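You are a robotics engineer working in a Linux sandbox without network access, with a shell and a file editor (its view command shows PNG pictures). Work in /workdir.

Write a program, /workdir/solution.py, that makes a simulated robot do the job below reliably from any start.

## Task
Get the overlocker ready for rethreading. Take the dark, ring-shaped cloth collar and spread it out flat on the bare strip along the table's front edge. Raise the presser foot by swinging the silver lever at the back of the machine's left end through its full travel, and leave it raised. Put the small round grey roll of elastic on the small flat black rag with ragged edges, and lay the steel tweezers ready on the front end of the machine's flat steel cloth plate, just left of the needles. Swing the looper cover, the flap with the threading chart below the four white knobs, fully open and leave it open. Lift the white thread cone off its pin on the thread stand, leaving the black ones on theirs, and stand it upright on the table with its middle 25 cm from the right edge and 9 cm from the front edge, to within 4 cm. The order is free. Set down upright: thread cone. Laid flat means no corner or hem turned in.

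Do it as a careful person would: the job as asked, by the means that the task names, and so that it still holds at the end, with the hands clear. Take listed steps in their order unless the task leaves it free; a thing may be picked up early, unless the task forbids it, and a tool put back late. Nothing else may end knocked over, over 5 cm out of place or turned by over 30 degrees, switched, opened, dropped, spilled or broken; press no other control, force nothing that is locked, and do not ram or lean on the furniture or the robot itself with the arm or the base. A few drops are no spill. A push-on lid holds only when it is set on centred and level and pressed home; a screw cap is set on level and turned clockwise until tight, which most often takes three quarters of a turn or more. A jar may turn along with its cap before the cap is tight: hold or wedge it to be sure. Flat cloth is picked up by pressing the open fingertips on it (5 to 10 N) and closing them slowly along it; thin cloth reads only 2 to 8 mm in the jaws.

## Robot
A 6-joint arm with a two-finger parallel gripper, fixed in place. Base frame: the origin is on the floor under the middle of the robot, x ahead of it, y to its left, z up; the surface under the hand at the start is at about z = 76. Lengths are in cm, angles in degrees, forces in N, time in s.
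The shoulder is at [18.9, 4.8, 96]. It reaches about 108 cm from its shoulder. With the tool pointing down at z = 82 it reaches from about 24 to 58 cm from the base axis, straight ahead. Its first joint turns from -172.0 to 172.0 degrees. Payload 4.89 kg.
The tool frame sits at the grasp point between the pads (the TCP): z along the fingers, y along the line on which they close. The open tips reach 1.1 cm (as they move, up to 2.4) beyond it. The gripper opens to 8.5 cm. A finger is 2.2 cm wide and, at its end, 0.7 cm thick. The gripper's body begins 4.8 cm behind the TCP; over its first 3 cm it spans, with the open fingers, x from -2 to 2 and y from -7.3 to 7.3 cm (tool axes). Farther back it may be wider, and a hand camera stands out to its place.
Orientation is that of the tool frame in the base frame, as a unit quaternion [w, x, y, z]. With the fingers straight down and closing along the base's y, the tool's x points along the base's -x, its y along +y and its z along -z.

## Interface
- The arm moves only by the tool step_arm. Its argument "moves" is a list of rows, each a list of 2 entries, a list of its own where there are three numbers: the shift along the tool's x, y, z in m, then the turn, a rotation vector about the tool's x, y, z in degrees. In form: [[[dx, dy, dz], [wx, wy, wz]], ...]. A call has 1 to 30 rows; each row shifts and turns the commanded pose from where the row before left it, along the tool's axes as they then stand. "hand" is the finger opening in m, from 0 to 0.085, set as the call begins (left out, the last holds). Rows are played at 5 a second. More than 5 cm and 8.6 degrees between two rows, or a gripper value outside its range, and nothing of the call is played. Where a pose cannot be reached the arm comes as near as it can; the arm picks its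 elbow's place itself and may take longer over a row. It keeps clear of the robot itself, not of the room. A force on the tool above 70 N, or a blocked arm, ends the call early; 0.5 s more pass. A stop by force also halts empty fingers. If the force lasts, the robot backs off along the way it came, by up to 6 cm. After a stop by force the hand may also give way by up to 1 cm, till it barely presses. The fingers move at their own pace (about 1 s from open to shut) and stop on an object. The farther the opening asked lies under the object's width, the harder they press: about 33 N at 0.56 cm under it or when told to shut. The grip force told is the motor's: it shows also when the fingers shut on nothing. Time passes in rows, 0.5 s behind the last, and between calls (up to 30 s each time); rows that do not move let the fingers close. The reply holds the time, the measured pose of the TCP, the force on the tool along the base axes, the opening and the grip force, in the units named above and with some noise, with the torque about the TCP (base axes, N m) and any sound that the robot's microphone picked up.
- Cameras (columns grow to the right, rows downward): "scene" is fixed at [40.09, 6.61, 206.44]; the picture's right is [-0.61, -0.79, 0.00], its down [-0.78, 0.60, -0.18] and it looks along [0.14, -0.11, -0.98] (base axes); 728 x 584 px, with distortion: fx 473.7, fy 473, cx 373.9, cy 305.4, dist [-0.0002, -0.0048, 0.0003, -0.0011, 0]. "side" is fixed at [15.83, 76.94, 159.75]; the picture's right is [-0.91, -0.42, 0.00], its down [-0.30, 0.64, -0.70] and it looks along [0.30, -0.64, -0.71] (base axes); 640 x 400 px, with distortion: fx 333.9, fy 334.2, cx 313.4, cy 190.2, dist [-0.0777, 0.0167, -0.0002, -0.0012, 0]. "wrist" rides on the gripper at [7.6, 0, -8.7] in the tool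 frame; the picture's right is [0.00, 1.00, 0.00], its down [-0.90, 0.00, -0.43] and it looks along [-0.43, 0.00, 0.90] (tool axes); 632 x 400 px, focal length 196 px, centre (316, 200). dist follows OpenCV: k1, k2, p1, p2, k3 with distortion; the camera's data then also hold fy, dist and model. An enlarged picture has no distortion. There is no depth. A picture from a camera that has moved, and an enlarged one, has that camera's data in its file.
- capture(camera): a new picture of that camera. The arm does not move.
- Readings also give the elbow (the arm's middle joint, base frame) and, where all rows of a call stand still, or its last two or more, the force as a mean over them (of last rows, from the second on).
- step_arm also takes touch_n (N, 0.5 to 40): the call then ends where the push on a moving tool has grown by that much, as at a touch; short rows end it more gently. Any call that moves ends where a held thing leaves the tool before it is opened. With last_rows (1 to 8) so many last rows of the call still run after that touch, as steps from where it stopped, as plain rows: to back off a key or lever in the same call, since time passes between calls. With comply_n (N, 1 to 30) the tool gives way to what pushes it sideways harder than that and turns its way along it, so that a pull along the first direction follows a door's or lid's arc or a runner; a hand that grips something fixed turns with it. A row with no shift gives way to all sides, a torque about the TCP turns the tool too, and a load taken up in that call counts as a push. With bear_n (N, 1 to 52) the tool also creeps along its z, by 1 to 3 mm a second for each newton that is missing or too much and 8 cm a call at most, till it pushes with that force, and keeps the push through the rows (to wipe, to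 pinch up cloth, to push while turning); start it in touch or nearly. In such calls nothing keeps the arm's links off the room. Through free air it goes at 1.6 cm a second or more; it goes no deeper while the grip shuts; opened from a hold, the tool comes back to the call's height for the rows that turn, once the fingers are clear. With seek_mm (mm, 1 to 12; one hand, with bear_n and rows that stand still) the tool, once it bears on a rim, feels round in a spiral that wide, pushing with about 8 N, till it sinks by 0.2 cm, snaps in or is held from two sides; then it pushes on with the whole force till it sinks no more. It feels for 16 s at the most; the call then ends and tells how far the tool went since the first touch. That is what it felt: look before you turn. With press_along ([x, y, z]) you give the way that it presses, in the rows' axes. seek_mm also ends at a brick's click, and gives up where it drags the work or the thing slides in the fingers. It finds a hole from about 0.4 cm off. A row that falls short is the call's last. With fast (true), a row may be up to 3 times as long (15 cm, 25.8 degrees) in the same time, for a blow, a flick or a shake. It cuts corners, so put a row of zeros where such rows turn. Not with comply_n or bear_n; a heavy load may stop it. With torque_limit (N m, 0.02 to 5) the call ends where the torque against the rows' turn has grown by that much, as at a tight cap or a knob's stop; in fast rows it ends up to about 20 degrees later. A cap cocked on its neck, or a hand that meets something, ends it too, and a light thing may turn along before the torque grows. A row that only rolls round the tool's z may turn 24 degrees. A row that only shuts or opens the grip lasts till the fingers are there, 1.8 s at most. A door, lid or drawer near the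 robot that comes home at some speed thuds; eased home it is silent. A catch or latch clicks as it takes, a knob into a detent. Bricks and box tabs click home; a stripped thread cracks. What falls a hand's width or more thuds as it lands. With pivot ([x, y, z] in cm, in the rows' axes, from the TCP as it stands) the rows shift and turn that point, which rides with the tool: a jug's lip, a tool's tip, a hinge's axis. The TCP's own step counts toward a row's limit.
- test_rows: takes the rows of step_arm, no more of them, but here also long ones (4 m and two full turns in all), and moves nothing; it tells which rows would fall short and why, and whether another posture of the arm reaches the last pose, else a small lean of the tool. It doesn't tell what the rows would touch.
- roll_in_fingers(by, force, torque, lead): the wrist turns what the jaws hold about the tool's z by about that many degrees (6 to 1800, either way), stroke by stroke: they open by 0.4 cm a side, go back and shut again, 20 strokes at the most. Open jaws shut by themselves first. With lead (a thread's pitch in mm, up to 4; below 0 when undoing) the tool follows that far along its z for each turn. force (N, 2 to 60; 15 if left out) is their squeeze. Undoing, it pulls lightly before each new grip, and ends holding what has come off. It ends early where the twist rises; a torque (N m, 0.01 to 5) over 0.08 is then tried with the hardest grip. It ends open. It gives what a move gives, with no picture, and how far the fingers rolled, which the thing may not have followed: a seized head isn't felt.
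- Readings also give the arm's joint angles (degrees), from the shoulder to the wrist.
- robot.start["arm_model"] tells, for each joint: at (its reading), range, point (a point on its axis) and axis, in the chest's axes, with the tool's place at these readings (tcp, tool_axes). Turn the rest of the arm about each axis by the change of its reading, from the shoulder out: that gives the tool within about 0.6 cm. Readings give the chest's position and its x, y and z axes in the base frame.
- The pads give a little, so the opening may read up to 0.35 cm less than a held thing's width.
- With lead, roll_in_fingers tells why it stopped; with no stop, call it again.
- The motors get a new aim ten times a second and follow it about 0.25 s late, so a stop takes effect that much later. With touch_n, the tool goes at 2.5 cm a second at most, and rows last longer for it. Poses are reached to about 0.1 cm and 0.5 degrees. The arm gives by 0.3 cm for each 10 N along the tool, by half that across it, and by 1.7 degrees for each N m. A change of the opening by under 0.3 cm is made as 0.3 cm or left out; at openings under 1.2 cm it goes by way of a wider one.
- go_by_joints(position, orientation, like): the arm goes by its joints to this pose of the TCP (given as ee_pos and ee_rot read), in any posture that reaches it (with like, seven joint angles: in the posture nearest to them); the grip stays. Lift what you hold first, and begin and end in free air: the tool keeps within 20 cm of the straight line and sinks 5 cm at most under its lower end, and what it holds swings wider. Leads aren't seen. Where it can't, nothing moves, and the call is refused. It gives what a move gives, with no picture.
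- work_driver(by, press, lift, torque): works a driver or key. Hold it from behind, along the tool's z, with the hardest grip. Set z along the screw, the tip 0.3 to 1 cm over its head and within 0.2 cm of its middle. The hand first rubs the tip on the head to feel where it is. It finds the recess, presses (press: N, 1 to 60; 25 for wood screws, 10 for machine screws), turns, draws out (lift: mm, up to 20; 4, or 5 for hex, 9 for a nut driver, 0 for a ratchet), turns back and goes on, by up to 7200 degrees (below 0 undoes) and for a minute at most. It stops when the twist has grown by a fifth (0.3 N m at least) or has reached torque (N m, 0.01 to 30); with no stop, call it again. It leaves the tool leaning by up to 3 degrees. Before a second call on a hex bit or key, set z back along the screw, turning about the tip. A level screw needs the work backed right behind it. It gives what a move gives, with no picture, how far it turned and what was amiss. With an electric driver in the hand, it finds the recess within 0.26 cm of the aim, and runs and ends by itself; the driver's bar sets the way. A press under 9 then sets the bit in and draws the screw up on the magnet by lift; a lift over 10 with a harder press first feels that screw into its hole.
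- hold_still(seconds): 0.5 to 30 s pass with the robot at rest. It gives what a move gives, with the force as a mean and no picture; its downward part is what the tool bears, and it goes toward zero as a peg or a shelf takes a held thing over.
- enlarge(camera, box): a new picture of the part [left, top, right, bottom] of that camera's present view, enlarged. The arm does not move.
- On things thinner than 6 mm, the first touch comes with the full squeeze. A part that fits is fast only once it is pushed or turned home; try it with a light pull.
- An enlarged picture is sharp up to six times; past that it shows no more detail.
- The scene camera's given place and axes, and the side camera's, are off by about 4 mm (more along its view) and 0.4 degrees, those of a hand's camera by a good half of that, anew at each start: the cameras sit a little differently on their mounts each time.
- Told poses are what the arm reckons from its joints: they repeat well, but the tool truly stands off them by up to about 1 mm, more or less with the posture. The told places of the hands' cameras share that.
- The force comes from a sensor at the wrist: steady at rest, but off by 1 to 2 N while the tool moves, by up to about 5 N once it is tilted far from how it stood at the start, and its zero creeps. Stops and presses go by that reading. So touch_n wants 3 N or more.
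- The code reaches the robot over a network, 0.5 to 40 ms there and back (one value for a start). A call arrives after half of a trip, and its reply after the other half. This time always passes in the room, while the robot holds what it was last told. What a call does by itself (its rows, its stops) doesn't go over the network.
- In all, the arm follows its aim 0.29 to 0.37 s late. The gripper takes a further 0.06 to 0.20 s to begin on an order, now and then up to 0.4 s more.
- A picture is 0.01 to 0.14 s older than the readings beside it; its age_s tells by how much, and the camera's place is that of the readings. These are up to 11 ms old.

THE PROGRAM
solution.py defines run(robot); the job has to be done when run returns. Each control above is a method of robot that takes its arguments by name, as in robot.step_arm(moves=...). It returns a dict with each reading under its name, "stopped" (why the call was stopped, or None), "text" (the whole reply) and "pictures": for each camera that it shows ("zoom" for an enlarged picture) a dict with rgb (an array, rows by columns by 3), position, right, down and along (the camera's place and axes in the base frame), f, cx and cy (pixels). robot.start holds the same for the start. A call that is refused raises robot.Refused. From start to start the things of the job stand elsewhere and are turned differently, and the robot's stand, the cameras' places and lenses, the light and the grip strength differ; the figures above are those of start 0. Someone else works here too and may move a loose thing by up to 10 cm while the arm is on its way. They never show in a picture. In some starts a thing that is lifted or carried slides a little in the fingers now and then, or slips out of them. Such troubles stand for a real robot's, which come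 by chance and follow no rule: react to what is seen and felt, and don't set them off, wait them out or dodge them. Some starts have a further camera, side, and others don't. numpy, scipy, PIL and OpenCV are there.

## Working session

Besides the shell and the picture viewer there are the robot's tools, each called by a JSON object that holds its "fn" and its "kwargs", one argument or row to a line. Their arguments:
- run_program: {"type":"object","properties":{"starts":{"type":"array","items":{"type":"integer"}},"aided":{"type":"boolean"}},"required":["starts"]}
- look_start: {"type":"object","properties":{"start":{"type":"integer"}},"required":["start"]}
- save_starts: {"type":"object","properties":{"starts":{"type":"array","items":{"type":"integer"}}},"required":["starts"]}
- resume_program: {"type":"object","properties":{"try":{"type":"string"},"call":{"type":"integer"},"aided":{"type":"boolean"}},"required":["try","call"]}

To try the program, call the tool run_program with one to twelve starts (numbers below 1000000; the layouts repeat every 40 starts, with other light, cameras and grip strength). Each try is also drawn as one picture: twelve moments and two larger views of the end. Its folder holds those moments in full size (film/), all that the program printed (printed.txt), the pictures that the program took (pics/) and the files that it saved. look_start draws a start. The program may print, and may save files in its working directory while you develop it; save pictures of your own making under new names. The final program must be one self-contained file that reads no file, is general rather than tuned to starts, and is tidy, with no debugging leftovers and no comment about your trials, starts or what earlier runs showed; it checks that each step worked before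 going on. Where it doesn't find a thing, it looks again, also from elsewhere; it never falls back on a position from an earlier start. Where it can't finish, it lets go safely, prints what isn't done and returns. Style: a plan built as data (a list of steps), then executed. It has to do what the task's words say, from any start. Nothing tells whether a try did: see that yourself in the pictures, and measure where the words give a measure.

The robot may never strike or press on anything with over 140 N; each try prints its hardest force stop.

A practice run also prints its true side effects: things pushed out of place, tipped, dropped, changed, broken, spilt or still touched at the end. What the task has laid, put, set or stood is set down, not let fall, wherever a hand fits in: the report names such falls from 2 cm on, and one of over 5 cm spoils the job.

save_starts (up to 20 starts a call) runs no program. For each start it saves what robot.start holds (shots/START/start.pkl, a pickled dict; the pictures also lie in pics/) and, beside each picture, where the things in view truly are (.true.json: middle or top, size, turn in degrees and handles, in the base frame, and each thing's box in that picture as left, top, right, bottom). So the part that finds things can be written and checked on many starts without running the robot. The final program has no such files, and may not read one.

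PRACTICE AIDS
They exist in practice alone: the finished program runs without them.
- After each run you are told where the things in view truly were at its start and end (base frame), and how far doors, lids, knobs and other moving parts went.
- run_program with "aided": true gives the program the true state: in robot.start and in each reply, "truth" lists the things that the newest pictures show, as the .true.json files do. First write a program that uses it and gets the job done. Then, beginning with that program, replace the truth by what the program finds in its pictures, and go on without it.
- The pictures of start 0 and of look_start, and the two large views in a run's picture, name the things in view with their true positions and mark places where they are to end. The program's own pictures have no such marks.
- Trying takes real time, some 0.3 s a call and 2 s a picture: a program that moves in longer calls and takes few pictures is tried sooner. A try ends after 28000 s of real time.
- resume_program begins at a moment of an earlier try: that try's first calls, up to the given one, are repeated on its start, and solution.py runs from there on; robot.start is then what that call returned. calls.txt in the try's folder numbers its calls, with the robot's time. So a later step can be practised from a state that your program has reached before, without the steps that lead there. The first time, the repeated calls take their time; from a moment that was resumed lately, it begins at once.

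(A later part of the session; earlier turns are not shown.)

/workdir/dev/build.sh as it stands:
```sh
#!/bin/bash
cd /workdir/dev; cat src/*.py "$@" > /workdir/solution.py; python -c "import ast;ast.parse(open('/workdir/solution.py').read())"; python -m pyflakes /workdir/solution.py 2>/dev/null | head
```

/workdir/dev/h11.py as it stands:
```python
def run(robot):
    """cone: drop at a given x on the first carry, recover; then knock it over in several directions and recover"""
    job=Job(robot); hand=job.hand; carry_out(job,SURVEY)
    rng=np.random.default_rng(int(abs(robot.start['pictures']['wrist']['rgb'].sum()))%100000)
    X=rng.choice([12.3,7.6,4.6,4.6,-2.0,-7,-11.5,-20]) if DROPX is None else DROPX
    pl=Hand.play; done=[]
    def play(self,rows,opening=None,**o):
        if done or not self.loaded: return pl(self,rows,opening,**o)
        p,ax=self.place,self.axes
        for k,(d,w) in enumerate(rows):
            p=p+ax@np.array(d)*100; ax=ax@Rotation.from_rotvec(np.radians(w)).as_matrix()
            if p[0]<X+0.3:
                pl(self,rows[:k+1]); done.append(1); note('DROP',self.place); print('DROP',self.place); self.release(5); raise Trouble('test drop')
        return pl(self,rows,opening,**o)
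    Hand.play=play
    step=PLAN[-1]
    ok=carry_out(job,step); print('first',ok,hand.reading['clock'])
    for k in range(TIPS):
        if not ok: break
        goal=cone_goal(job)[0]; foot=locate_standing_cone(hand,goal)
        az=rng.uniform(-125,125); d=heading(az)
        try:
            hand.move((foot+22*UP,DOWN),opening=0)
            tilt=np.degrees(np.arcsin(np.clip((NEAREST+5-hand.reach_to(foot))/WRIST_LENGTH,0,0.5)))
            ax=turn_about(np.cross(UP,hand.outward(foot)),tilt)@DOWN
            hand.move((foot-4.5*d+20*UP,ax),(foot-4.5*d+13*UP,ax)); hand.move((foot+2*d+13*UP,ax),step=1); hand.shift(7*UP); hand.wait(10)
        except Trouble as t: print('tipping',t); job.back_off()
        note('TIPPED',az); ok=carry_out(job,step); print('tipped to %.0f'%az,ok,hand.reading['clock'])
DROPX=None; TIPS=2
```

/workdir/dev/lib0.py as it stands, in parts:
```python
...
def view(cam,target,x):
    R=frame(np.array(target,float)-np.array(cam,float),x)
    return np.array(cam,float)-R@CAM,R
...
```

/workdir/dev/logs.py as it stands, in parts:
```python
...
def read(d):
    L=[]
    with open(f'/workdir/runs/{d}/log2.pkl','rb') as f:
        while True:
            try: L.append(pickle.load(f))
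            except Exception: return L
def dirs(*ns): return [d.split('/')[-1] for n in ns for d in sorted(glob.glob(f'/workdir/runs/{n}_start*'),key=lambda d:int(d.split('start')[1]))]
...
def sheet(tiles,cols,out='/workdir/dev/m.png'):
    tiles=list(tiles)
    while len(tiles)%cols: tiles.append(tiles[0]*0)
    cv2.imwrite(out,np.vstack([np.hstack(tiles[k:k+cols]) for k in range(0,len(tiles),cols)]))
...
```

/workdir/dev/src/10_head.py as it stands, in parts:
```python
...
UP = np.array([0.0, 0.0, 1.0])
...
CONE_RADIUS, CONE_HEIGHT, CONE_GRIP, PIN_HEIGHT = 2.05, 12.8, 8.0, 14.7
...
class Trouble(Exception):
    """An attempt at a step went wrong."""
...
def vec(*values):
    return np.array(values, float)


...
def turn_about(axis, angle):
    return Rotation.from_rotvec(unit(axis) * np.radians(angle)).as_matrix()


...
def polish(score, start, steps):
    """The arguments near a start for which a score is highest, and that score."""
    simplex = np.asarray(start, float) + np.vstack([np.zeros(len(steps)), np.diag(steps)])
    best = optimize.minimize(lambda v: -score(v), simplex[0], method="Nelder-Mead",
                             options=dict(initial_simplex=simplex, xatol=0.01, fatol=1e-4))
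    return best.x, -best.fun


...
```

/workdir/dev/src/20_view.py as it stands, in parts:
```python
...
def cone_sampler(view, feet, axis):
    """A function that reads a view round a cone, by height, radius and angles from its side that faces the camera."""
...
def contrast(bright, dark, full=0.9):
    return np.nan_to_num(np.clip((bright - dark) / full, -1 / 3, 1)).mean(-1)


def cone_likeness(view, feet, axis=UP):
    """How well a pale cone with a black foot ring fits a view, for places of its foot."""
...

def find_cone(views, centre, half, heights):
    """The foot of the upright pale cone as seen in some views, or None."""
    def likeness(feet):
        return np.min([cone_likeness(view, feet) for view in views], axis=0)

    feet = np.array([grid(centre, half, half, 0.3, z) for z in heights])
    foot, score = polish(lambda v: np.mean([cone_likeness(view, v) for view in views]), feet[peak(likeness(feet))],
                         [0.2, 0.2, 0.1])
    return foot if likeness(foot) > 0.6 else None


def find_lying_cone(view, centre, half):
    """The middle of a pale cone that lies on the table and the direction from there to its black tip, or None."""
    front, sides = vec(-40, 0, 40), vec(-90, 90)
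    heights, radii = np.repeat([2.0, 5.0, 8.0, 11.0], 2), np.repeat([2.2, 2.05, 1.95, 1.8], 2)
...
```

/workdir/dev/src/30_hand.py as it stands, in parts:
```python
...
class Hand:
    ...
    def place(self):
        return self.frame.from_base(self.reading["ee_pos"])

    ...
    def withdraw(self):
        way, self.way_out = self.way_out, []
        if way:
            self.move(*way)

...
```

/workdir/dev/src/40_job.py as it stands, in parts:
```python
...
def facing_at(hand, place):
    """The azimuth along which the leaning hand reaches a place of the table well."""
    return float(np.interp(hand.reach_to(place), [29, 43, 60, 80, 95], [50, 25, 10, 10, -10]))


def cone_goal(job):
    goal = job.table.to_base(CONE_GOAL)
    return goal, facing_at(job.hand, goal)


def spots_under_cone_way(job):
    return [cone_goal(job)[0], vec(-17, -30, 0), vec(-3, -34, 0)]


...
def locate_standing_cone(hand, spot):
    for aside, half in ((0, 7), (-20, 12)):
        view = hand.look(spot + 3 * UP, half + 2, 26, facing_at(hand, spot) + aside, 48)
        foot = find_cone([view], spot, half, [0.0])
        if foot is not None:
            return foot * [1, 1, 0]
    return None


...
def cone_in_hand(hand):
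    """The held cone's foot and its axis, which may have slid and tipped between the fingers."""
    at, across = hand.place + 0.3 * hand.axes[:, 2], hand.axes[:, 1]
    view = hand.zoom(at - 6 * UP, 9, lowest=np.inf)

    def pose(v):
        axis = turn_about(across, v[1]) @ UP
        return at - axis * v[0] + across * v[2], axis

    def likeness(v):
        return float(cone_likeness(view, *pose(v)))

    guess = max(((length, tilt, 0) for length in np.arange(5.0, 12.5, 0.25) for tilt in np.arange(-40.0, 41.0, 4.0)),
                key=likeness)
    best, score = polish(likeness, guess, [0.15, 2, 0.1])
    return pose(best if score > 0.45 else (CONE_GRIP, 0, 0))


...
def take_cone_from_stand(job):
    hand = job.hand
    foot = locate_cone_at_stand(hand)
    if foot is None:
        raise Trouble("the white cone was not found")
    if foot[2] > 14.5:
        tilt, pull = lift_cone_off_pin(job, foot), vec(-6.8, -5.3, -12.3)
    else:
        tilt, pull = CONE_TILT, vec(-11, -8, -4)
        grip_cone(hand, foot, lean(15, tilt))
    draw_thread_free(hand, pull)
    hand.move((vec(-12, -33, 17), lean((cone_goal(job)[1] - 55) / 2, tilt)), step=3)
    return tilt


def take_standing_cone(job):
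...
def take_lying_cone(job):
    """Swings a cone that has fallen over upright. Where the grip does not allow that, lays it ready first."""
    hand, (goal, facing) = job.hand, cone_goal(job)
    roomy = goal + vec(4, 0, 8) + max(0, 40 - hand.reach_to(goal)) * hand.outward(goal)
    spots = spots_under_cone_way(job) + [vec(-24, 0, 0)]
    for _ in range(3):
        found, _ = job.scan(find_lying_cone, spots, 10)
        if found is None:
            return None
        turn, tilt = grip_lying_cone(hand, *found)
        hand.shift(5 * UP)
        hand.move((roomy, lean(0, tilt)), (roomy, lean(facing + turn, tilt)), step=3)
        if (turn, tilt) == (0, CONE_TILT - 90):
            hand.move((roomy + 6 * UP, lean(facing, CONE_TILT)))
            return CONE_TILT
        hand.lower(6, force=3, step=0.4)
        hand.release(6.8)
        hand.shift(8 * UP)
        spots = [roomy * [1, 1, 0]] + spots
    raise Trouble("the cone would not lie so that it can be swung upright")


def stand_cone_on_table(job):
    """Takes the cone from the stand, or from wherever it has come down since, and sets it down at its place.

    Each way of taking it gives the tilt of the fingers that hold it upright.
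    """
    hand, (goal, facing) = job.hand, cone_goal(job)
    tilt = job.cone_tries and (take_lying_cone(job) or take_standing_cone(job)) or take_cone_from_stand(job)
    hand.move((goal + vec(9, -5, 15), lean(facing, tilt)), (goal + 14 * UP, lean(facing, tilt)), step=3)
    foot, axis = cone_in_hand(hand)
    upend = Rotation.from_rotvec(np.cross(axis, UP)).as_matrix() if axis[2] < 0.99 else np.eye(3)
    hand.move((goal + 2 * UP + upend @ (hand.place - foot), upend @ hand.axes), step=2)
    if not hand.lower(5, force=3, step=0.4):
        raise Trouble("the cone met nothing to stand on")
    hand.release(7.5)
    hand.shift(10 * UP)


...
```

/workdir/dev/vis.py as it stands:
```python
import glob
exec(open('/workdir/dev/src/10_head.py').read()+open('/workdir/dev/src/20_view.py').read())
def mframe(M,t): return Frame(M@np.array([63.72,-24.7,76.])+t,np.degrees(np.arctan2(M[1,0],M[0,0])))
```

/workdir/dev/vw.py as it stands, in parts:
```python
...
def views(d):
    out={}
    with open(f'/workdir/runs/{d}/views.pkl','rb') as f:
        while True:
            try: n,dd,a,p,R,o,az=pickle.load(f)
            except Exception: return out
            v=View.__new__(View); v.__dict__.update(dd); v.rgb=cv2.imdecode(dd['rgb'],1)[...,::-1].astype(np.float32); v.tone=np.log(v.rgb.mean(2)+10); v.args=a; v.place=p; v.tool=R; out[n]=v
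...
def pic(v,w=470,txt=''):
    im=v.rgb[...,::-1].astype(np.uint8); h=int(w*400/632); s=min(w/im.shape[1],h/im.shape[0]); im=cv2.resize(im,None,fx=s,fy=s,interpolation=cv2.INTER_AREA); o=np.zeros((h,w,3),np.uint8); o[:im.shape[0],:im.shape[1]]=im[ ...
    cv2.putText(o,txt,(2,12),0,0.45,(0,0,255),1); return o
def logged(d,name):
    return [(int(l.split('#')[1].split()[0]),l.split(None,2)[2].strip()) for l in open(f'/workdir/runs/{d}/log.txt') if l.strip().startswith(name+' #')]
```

```bash
cd /workdir; for s in 12 35 4; do echo == $s; grep -v -E "find_knobs|find_table|camera_offset" runs/042_start$s/log.txt | grep -E "find_|DROP|TIPPED|grip_lying|cone_in|CHECK" | cut -c1-150 | head -44; done
```

```text
== 12
CHECK find the table and the machine True
    find_cone #5 [ 14.4  -32.74  16.02]
    cone_in_hand #6 (array([ 14.84, -32.73,  31.63]), array([-0.05,  0.  ,  1.  ]))
DROP [ 12.42 -33.92  39.91]
    find_lying_cone #7 None
    find_lying_cone #8 None
    find_lying_cone #9 None
    find_lying_cone #10 None
    find_cone #11 None
    find_cone #12 None
    find_cone #13 None
    find_cone #14 None
    find_cone #15 None
    find_cone #16 [  2.13 -27.77  -0.04]
    find_cone #17 [  2.21 -28.02   0.12]
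    find_lying_cone #18 None
    find_lying_cone #19 None
    find_lying_cone #20 None
    find_lying_cone #21 None
    find_cone #22 None
    find_cone #23 None
    find_cone #24 None
    find_cone #25 None
    find_cone #26 None
    find_cone #27 [  2.34 -27.93  -0.07]
    find_cone #28 [  2.26 -28.04   0.08]
    find_lying_cone #29 None
    find_lying_cone #30 None
    find_lying_cone #31 None
    find_lying_cone #32 None
    find_cone #33 None
    find_cone #34 None
    find_cone #35 None
    find_cone #36 None
    find_cone #37 None
    find_cone #38 [  2.2  -27.91   0.09]
    find_cone #39 [  2.27 -28.08   0.05]
    find_lying_cone #40 None
    find_lying_cone #41 None
    find_lying_cone #42 None
    find_lying_cone #43 None
    find_cone #44 None
    find_cone #45 None
    find_cone #46 None
== 35
CHECK find the table and the machine True
    find_cone #5 [ 14.5  -32.61  16.02]
    cone_in_hand #6 (array([ 15.68, -33.29,  31.24]), array([-0.13,  0.08,  0.99]))
DROP [ -7.33 -35.37  17.43]
    find_lying_cone #7 None
    find_lying_cone #8 None
    find_lying_cone #9 None
    find_lying_cone #10 None
    find_cone #11 None
    find_cone #12 None
    find_cone #13 None
    find_cone #14 [ -7.1  -35.64   0.03]
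    find_cone #15 [ -7.15 -35.56   0.03]
    cone_in_hand #16 (array([-31.81, -19.19,   5.36]), array([-0.13, -0.02,  0.99]))
    find_cone #17 [-34.28 -19.43   0.  ]
CHECK stand the white cone on the table True
    find_cone #18 [-34.22 -19.41   0.01]
TIPPED 60.29853348061829
    find_lying_cone #19 (array([-28.79, -12.71,   2.  ]), array([0.63, 0.77, 0.  ]))
    find_lying_cone #20 (array([-28.69, -12.34,   2.  ]), array([0.61, 0.79, 0.  ]))
    grip_lying_cone #20 (0, -23)
    cone_in_hand #21 (array([-31.61, -18.93,   5.45]), array([-0.14, -0.02,  0.99]))
    find_cone #22 [-34.07 -19.46  -0.05]
CHECK stand the white cone on the table True
    find_cone #23 [-34.11 -19.49   0.11]
TIPPED -6.774361324208442
    find_lying_cone #24 None
    find_lying_cone #25 None
    find_lying_cone #26 None
    find_lying_cone #27 None
    find_cone #28 [-27.62 -18.47  -0.05]
    find_cone #29 None
    find_cone #30 None
    find_cone #31 None
    find_cone #32 None
    find_cone #33 [  2.12 -27.89   0.07]
    find_cone #34 [  2.03 -21.42   0.02]
    find_lying_cone #35 None
    find_lying_cone #36 None
    find_lying_cone #37 None
    find_lying_cone #38 None
    find_cone #39 [-27.36 -18.49  -0.24]
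    find_cone #40 None
    find_cone #41 [-29.33 -19.66   0.38]
== 4
CHECK find the table and the machine True
    find_cone #5 [ 14.54 -32.76  16.02]
    cone_in_hand #6 (array([ 16.22, -32.74,  31.13]), array([-0.18,  0.  ,  0.98]))
DROP [-11.99 -33.    17.01]
    find_lying_cone #7 None
    find_lying_cone #8 None
    find_lying_cone #9 None
    find_lying_cone #10 None
    find_cone #11 None
    find_cone #12 None
    find_cone #13 [-11.01 -32.34  -0.95]
    find_cone #14 [-11.02 -32.33  -1.53]
    cone_in_hand #15 (array([-31.84, -20.46,   5.3 ]), array([0., 0., 1.]))
    find_cone #16 [-32.2  -20.9   -1.37]
CHECK stand the white cone on the table True
    find_cone #17 [-32.26 -20.93  -1.26]
TIPPED -45.952109881299776
    find_lying_cone #18 (array([-29.41, -29.48,   2.  ]), array([ 0.4 , -0.92,  0.  ]))
    find_lying_cone #19 (array([-29.5 , -29.67,   2.  ]), array([ 0.38, -0.93,  0.  ]))
    grip_lying_cone #19 (0, -23)
    cone_in_hand #20 (array([-30.74, -19.47,   5.13]), array([-0.13, -0.11,  0.98]))
    find_cone #21 [-33.18 -21.69   0.13]
CHECK stand the white cone on the table True
    find_cone #22 [-32.62 -21.21  -0.99]
TIPPED 3.876725562653519
    find_lying_cone #23 None
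    find_lying_cone #24 None
    find_lying_cone #25 None
    find_lying_cone #26 None
    find_cone #27 None
    find_cone #28 [-27.76 -21.12   0.41]
    find_cone #29 None
    find_cone #30 None
    find_cone #31 None
    find_cone #32 None
    find_cone #33 None
    find_cone #34 [  1.98 -27.82   0.11]
    find_cone #35 [  2.6  -28.07  -0.06]
    find_lying_cone #36 None
    find_lying_cone #37 None
    find_lying_cone #38 None
    find_lying_cone #39 None
    find_cone #40 None
    find_cone #41 [-26.23 -20.51  -0.69]
```

```bash
cd /workdir/dev; cat > c25.py <<'E'
from vw import *
T=[]
for d,ns in (('042_start12',(16,17,9)),('042_start35',(24,28,34)),('042_start4',(23,28,16))):
    V=views(d)
    for n in ns: T.append(pic(V[n],420,'%s %d'%(d,n)))
sheet(T,3)
E
python c25.py
```

```text
(no output)
```

View /workdir/dev/m.png

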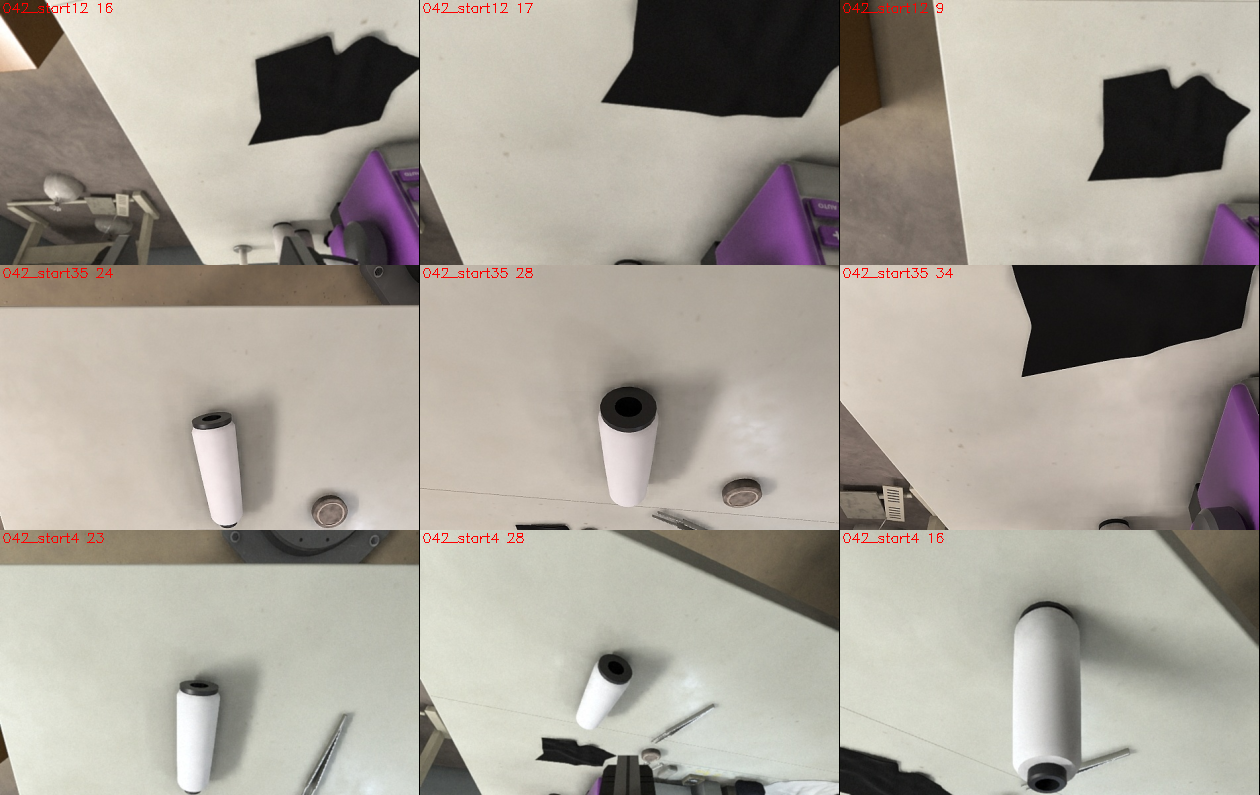

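```bash
cd /workdir/dev; cat > c26.py <<'E'
from vw import *
import re
np.set_printoptions(precision=2,suppress=True,linewidth=200)
def terms(view,feet,axis=UP):
    tone = cone_sampler(view, feet, axis)
    front, sides = np.linspace(-65, 65, 7), vec(-90, 90)
    ring = tone(0.3, CONE_RADIUS, front)
    body = np.min([tone(h, 2.1, front / 2) for h in (2.5, 4.0, 5.5)], axis=0)
    return np.array([contrast(tone(1.0, 2.2, front), ring),contrast(tone(-0.35, CONE_RADIUS, front), ring),contrast(tone(0.2, CONE_RADIUS + 0.3, sides), tone(0.25, CONE_RADIUS, sides * 0.75)),contrast(body, ring)])
seen=set()
for d in dirs('042','041','034'):
    V=views(d)
    for n,s in logged(d,'find_cone'):
        if s=='None': continue
        f=np.array([float(x) for x in s.strip('[]').split()])
        if f[2]>5: continue
        key=(d,round(f[0]/3),round(f[1]/3))
        if key in seen: continue
        seen.add(key); t=terms(V[n],f); print(d,n,f,t,'%.2f'%t.mean())
E
python c26.py
cat > c27.py <<'E'
from vw import *
np.set_printoptions(precision=2,suppress=True,linewidth=200)
T=[]
for d in dirs('042','041'):
    V=views(d)
    for n,s in logged(d,'cone_in_hand'):
        v=V[n]
        if v.place[2]>20 or len(T)>=12: continue
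        at,across=v.place+0.3*v.tool[:,2],v.tool[:,1]
        row=[]
        for tilt in range(-20,21,4):
            axis=turn_about(across,tilt)@UP
            L=np.arange(5,12.5,0.05); sc=cone_likeness(v,at-axis*L[:,None],axis); row.append('%.2f@%.1f'%(sc.max(),L[sc.argmax()]))
        print(d,n,' '.join(row)); T.append(pic(v,315,'%s %d'%(d,n)))
sheet(T,4)
E
python c27.py
```

```text
042_start2 14 [ -4.98 -35.79  -1.67] [0.95 0.97 0.94 0.99] 0.96
042_start2 17 [-34.35 -21.02   0.03] [0.78 0.74 0.22 0.85] 0.65
042_start2 27 [-34.69 -21.     0.04] [0.76 0.75 0.22 0.85] 0.64
042_start4 13 [-11.01 -32.34  -0.95] [1. 1. 1. 1.] 1.00
042_start4 16 [-32.2  -20.9   -1.37] [0.86 0.87 0.54 0.98] 0.81
042_start4 28 [-27.76 -21.12   0.41] [0.41 0.36 1.   0.67] 0.61
042_start4 34 [  1.98 -27.82   0.11] [0.35 0.36 1.   1.  ] 0.68
042_start8 15 [ -2.66 -37.97  -0.64] [0.98 0.92 0.76 0.99] 0.91
042_start8 22 [-20.42 -26.03   0.1 ] [1. 1. 1. 1.] 1.00
042_start8 25 [-33.01 -20.03  -0.18] [0.94 0.84 0.61 0.94] 0.83
042_start9 14 [ -6.96 -35.14   0.04] [1. 1. 1. 1.] 1.00
042_start9 17 [-33.74 -20.62  -0.77] [1.   0.99 1.   1.  ] 1.00
042_start9 27 [-34.81 -20.67  -0.11] [0.93 0.83 0.57 0.92] 0.82
042_start12 16 [  2.13 -27.77  -0.04] [0.27 0.31 1.   1.  ] 0.65
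042_start12 60 [  1.08 -27.95   1.17] [0.37 0.27 1.   1.  ] 0.66
042_start35 14 [ -7.1  -35.64   0.03] [1. 1. 1. 1.] 1.00
042_start35 17 [-34.28 -19.43   0.  ] [0.93 0.8  0.62 0.91] 0.81
042_start35 28 [-27.62 -18.47  -0.05] [ 0.61 -0.03  1.    1.  ] 0.64
042_start35 33 [  2.12 -27.89   0.07] [0.3  0.29 1.   1.  ] 0.65
042_start35 34 [  2.03 -21.42   0.02] [0.3  0.13 1.   1.  ] 0.61
042_start35 41 [-29.33 -19.66   0.38] [0.29 0.69 0.9  0.49] 0.59
042_start35 52 [  2.68 -23.69  -0.13] [0.3  0.24 1.   1.  ] 0.64
041_start201 23 [-33.81 -20.4   -0.49] [0.94 0.87 0.59 0.95] 0.84
041_start206 28 [-33.7  -20.37  -0.57] [0.96 0.87 0.64 0.97] 0.86
041_start214 31 [-33.95 -20.55  -0.14] [0.87 0.79 0.34 0.89] 0.72
041_start223 24 [-32.35 -18.75  -0.03] [0.91 0.82 0.42 0.92] 0.77
041_start229 28 [-33.5  -18.49  -0.11] [0.95 0.85 0.51 0.94] 0.82
041_start235 27 [-34.34 -20.14  -0.01] [0.78 0.76 0.22 0.84] 0.65
041_start239 24 [-32.27 -19.06   0.05] [1.   0.92 0.49 1.  ] 0.85
034_start44 69 [-32.47 -19.19  -1.19] [0.88 0.86 0.58 0.98] 0.82
034_start44 129 [-32.95 -19.64  -0.21] [0.88 0.81 0.34 0.92] 0.74
034_start46 22 [-31.75 -19.97  -1.25] [0.76 0.79 0.39 0.88] 0.71
034_start47 22 [-31.64 -19.34  -0.47] [0.85 0.8  0.35 0.89] 0.72
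034_start52 22 [-33.17 -20.82  -0.37] [0.85 0.88 0.34 0.96] 0.76
034_start54 21 [-32.87 -19.95  -0.16] [0.95 0.83 0.53 0.94] 0.81
034_start56 21 [-32.64 -19.71  -0.21] [0.93 0.89 0.42 0.98] 0.81
034_start57 25 [-32.76 -20.17  -0.83] [0.78 0.81 0.42 0.9 ] 0.73
034_start74 24 [-31.61 -20.48  -0.91] [0.88 0.8  0.45 0.9 ] 0.75
034_start155 29 [-32.94 -19.97   0.02] [0.92 0.83 0.44 0.91] 0.77
042_start2 16 0.77@9.9 0.83@9.3 0.96@8.9 0.98@8.5 0.97@8.3 0.77@8.2 0.70@7.8 0.47@7.8 0.40@7.8 0.33@7.8 0.25@7.9
042_start2 21 0.79@9.9 0.84@9.4 0.98@9.0 0.98@8.6 0.80@8.4 0.72@8.0 0.50@7.8 0.46@7.8 0.36@7.9 0.27@7.9 0.24@8.0
042_start2 26 0.78@10.1 0.83@9.6 0.96@9.0 0.81@8.8 0.76@8.5 0.76@8.1 0.68@7.9 0.40@7.9 0.38@7.9 0.36@7.9 0.23@8.2
042_start4 15 0.77@10.6 0.83@10.0 0.94@9.5 0.94@9.1 0.94@8.8 1.00@8.5 0.99@8.2 0.66@8.2 0.48@8.2 0.47@8.2 0.33@8.3
042_start4 20 0.79@10.0 0.84@9.4 0.98@9.0 0.96@8.8 0.80@8.6 0.74@8.0 0.51@7.9 0.48@8.1 0.43@7.9 0.31@8.0 0.27@8.1
042_start8 24 0.78@10.4 0.85@9.7 0.92@9.2 1.00@8.9 1.00@8.5 1.00@8.2 0.76@8.0 0.64@7.9 0.48@7.9 0.44@8.0 0.34@8.0
042_start8 31 0.84@9.6 0.90@9.0 0.99@8.7 1.00@8.3 0.98@7.9 0.74@7.7 0.61@7.8 0.61@7.6 0.48@7.7 0.36@7.7 0.27@7.8
042_start8 39 0.80@9.8 0.85@9.3 1.00@8.8 0.92@8.6 0.76@8.2 0.75@8.1 0.70@7.8 0.49@7.8 0.40@7.8 0.35@7.9 0.26@7.9
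042_start9 16 0.83@10.1 0.87@9.5 0.98@9.1 0.97@8.7 1.00@8.4 1.00@8.1 0.98@8.0 0.51@8.3 0.50@8.2 0.46@8.2 0.28@8.1
042_start9 21 0.83@10.3 0.88@9.7 0.98@9.3 1.00@9.0 1.00@8.4 0.56@8.5 0.52@8.1 0.51@8.3 0.47@8.1 0.27@8.4 0.27@8.4
042_start9 26 0.84@9.6 0.93@9.0 0.99@8.7 0.98@8.4 0.76@8.2 0.76@7.9 0.65@7.9 0.47@7.9 0.39@8.0 0.37@7.9 0.29@7.9
042_start35 16 0.86@10.0 0.92@9.2 0.99@8.8 1.00@8.5 1.00@8.1 0.84@7.8 0.51@8.1 0.51@8.0 0.46@7.8 0.27@8.0 0.27@6.9
```

View /workdir/dev/m.png

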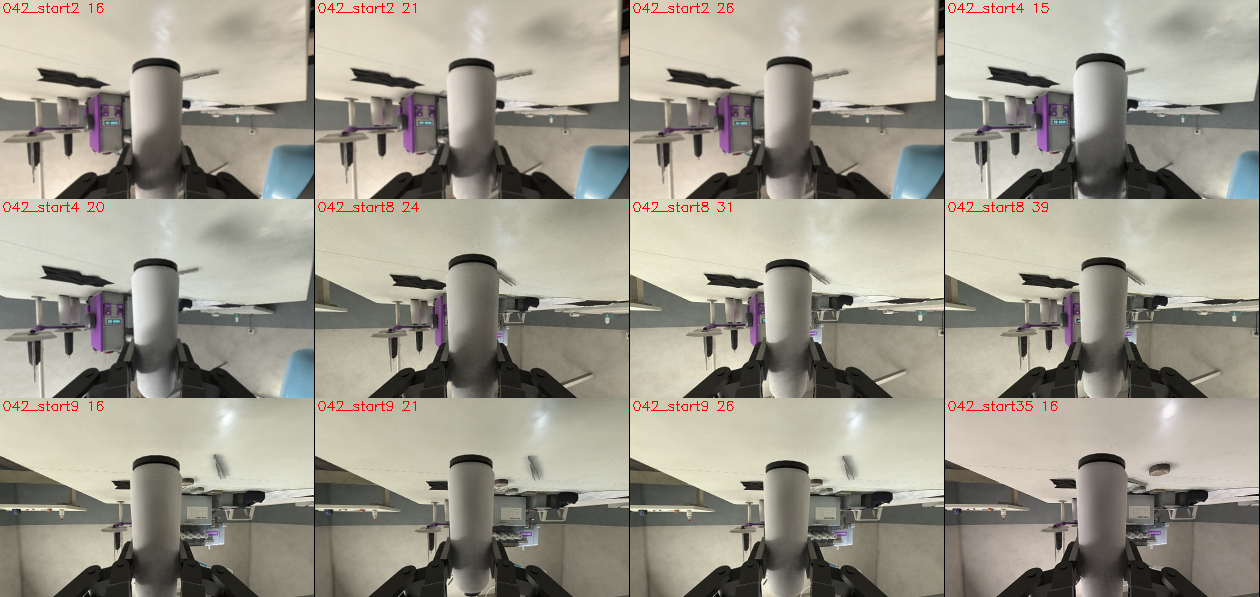

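```bash
cd /workdir/dev; cat > c28.py <<'E'
from vw import *
np.set_printoptions(precision=2,suppress=True,linewidth=200)
def fit(v,k):
    at,across=v.place+0.3*v.tool[:,2],v.tool[:,1]
    def pose(w):
        axis = turn_about(across, w[1]) @ UP
        return at - axis * w[0] + across * w[2], axis
    def likeness(w): return float(cone_likeness(v, *pose(w)))
    guess = max(((length, tilt, 0) for length in np.arange(5.0, 12.5, 0.25) for tilt in np.arange(-40.0, 41.0, 4.0)), key=likeness)
    best,_=polish(lambda w:likeness(w)+k*w[1],guess,[0.15,2,0.1]); return np.append(best,likeness(best))
for d in dirs('042','041','034'):
    V=views(d)
    for n,s in logged(d,'cone_in_hand'):
        v=V[n]; print(d,n,'stand' if v.place[2]>20 else 'goal ',fit(v,0),fit(v,0.008))
E
python c28.py | sort -k3,3 -s
```

```text
042_start2 16 goal  [ 8.5  -6.67 -0.1   1.  ] [ 7.99 -0.6  -0.11  1.  ]
042_start2 21 goal  [  8.89 -11.04  -0.06   1.  ] [ 8.24 -4.21 -0.1   1.  ]
042_start2 26 goal  [  9.01 -11.82   0.08   1.  ] [ 8.31 -4.29  0.18  1.  ]
042_start4 15 goal  [8.5 0.  0.  1. ] [ 8.22  5.2  -0.05  1.  ]
042_start4 20 goal  [  8.9  -10.    -0.03   1.  ] [ 8.24 -2.96 -0.09  1.  ]
042_start8 24 goal  [ 8.5 -4.   0.   1. ] [8.02 3.86 0.08 0.99]
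042_start8 31 goal  [ 8.4 -8.   0.   1. ] [ 7.94 -2.62  0.04  0.99]
042_start8 39 goal  [ 8.5 -8.   0.1  1. ] [ 8.23 -4.18  0.12  1.  ]
042_start9 16 goal  [8.25 0.   0.   1.  ] [ 8.02  4.4  -0.01  1.  ]
042_start9 21 goal  [ 8.5 -4.   0.   1. ] [ 8.35 -1.92 -0.01  1.  ]
042_start9 26 goal  [  8.73 -10.78   0.03   1.  ] [ 7.99 -2.37  0.11  1.  ]
042_start35 16 goal  [ 8.55 -7.5  -0.06  1.  ] [ 7.85  0.11 -0.03  1.  ]
042_start35 21 goal  [ 8.44 -6.89 -0.05  1.  ] [ 7.99 -1.25  0.02  1.  ]
041_start201 22 goal  [ 8.48 -7.83 -0.2   1.  ] [ 8.26 -0.57 -0.07  0.98]
041_start206 27 goal  [ 8.5 -4.   0.   1. ] [ 8.19 -0.38 -0.04  1.  ]
041_start214 30 goal  [ 8.75 -8.43  0.07  1.  ] [7.95 1.14 0.09 1.  ]
041_start223 23 goal  [ 8.53 -5.05 -0.13  0.99] [ 8.37 -2.31 -0.09  0.98]
041_start229 27 goal  [ 7.98 -7.   -0.05  1.  ] [ 7.53 -0.62 -0.06  0.99]
041_start235 26 goal  [ 8.65 -8.    0.1   1.  ] [8.09 0.42 0.06 1.  ]
041_start239 23 goal  [ 8.85 -6.    0.07  1.  ] [ 8.45 -1.86 -0.01  1.  ]
034_start44 68 goal  [ 8.75 -4.    0.    1.  ] [ 8.35  0.94 -0.04  1.  ]
034_start46 21 goal  [ 8.5 -8.   0.   1. ] [ 7.97 -1.96 -0.    1.  ]
034_start47 21 goal  [ 8.5 -8.   0.   1. ] [ 8.14 -3.08  0.04  1.  ]
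034_start52 21 goal  [ 8.5 -4.   0.   1. ] [ 7.97  2.67 -0.03  1.  ]
034_start54 20 goal  [ 8.5 -8.   0.   1. ] [7.88 0.04 0.02 1.  ]
034_start56 20 goal  [ 8.58 -8.54 -0.02  1.  ] [ 7.9  -1.98 -0.06  1.  ]
034_start57 24 goal  [ 8.65 -9.52 -0.03  1.  ] [ 7.96 -1.98 -0.04  1.  ]
034_start74 23 goal  [ 8.57 -6.17  0.07  1.  ] [ 8.03 -1.03  0.08  1.  ]
034_start155 28 goal  [ 8.23 -5.65  0.    1.  ] [ 8.1  -2.15  0.02  1.  ]
042_start2 6 stand [  8.67 -11.38   0.02   0.93] [  8.53 -10.2    0.03   0.93]
042_start4 6 stand [ 8.69 -9.61 -0.07  0.95] [ 8.67 -9.3  -0.06  0.94]
042_start8 6 stand [ 8.63 -8.88  0.08  0.96] [ 7.89 -1.24  0.09  0.96]
042_start9 6 stand [ 8.59 -7.81  0.06  0.96] [ 8.08 -1.92  0.06  0.99]
042_start12 6 stand [ 8.38 -5.49 -0.03  0.92] [ 8.37 -5.34 -0.03  0.92]
042_start35 6 stand [ 8.53 -8.34  0.08  0.95] [ 8.53 -8.29  0.08  0.95]
041_start201 21 stand [ 7.88 -2.05 -0.    0.96] [ 7.88 -2.04 -0.    0.96]
041_start206 26 stand [ 8.52 -7.91  0.02  0.95] [ 8.44 -6.7   0.08  0.95]
041_start212 20 stand [  8.57 -12.16  -0.03   0.94] [ 8.18 -7.29  0.14  0.95]
041_start214 29 stand [ 8.62 -6.83  0.07  0.93] [ 8.61 -6.81  0.07  0.93]
041_start223 22 stand [  8.74 -11.55   0.04   0.93] [  8.61 -10.15   0.04   0.92]
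041_start229 26 stand [ 7.82 -5.74  0.08  0.97] [ 7.55 -2.76 -0.    0.98]
041_start235 25 stand [  9.05 -14.28   0.06   0.9 ] [  8.92 -11.26   0.01   0.91]
041_start239 22 stand [ 8.33 -8.54  0.07  0.95] [ 8.08 -6.64  0.08  0.95]
034_start44 67 stand [ 8.33 -5.69  0.01  0.95] [ 7.96 -0.86 -0.03  0.95]
034_start46 20 stand [ 8.23 -5.22 -0.01  0.91] [ 8.18 -4.4  -0.01  0.91]
034_start47 20 stand [ 8.31 -6.58  0.12  0.92] [ 8.22 -5.5   0.14  0.92]
034_start52 20 stand [ 8.26 -5.93  0.06  0.94] [ 7.97 -1.49  0.12  0.96]
034_start54 19 stand [ 8.46 -7.6   0.02  0.95] [ 8.24 -4.84  0.07  0.94]
034_start56 19 stand [ 8.01 -4.04  0.03  0.94] [ 7.94 -1.79  0.04  0.95]
034_start57 23 stand [  8.68 -11.25   0.02   0.93] [ 8.32 -6.96  0.04  0.93]
034_start74 22 stand [ 8.11 -2.06  0.01  0.95] [ 8.11 -2.05  0.01  0.95]
034_start155 27 stand [ 7.98  0.64 -0.01  0.95] [7.97 1.01 0.01 0.95]
```

```bash
cd /workdir/dev; python - <<'E'
p='/workdir/dev/src/20_view.py'; s=open(p).read()
s=s.replace('''def find_cone(views, centre, half, heights):
    """The foot of the upright pale cone as seen in some views, or None."""''','''def find_cone(views, centre, half, heights):
    """The foot of the upright pale cone as seen in some views, or None. A single view has to show it plainly."""''')
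s=s.replace("    return foot if likeness(foot) > 0.6 else None","    return foot if likeness(foot) > (0.6 if len(views) > 1 else 0.77) else None")
open(p,'w').write(s)
p='/workdir/dev/src/40_job.py'; s=open(p).read()
def rep(a,b):
    global s
    assert a in s,a
    s=s.replace(a,b)
rep("[cone_goal(job)[0], vec(-17, -30, 0), vec(-3, -34, 0)]","[cone_goal(job)[0], vec(-22, -27, 0), vec(-12, -30, 0), vec(-2, -33, 0)]")
rep('''            return foot
    return None


def locate_standing''','''            return foot
    hand.withdraw()
    return None


def locate_standing''')
rep('''half + 2, 26, facing_at(hand, spot) + aside, 48)''','''half + 2, 28, facing_at(hand, spot) + aside, 38)''')
rep('''            return foot * [1, 1, 0]
''','''            return view.eye + (foot - view.eye) * view.eye[2] / (view.eye[2] - foot[2])
''')
rep('''    """The held cone's foot and its axis, which may have slid and tipped between the fingers."""
''','''    """The held cone's foot and its axis, which may have slid and tipped between the fingers.

    Of fits that are equally good the one nearest to the camera is taken, as it just fills the foot ring.
    """
''')
rep('''    best, score = polish(likeness, guess, [0.15, 2, 0.1])
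    return pose(best if score > 0.45 else (CONE_GRIP, 0, 0))''','''    best, _ = polish(lambda v: likeness(v) + 0.008 * v[1], guess, [0.15, 2, 0.1])
    return pose(best if likeness(best) > 0.45 else (CONE_GRIP, 0, 0))''')
rep('''    if foot is None:
        raise Trouble("the white cone was not found")
    if foot[2]''','''    if foot is None:
        return None
    if foot[2]''')
rep('''    tilt = job.cone_tries and (take_lying_cone(job) or take_standing_cone(job)) or take_cone_from_stand(job)
''','''    tilt = take_cone_from_stand(job) or take_lying_cone(job) or take_standing_cone(job)
    if tilt is None:
        raise Trouble("the white cone was not found")
''')
rep("spots_under_cone_way(job) + [vec(-24, 0, 0)]","spots_under_cone_way(job) + [vec(-28, -2, 0), vec(-17, -2, 0)]")
open(p,'w').write(s)
E
python - <<'E'
s=open('/workdir/dev/h11.py').read()
s=s.replace("X=rng.choice([12.3,7.6,4.6,4.6,-2.0,-7,-11.5,-20]) if DROPX is None else DROPX","X=rng.choice([12.3,7.6,7.6,4.6,4.6,-2.0]) if DROPX is None else DROPX")
s=s.replace("az=rng.uniform(-125,125)","az=rng.uniform(-15,15) if k==0 else rng.choice([-1,1])*rng.uniform(95,135)")
open('/workdir/dev/h11.py','w').write(s)
E
./build.sh devlog.py h11.py; awk 'length>120' src/*.py
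```

```text
(no output)
```

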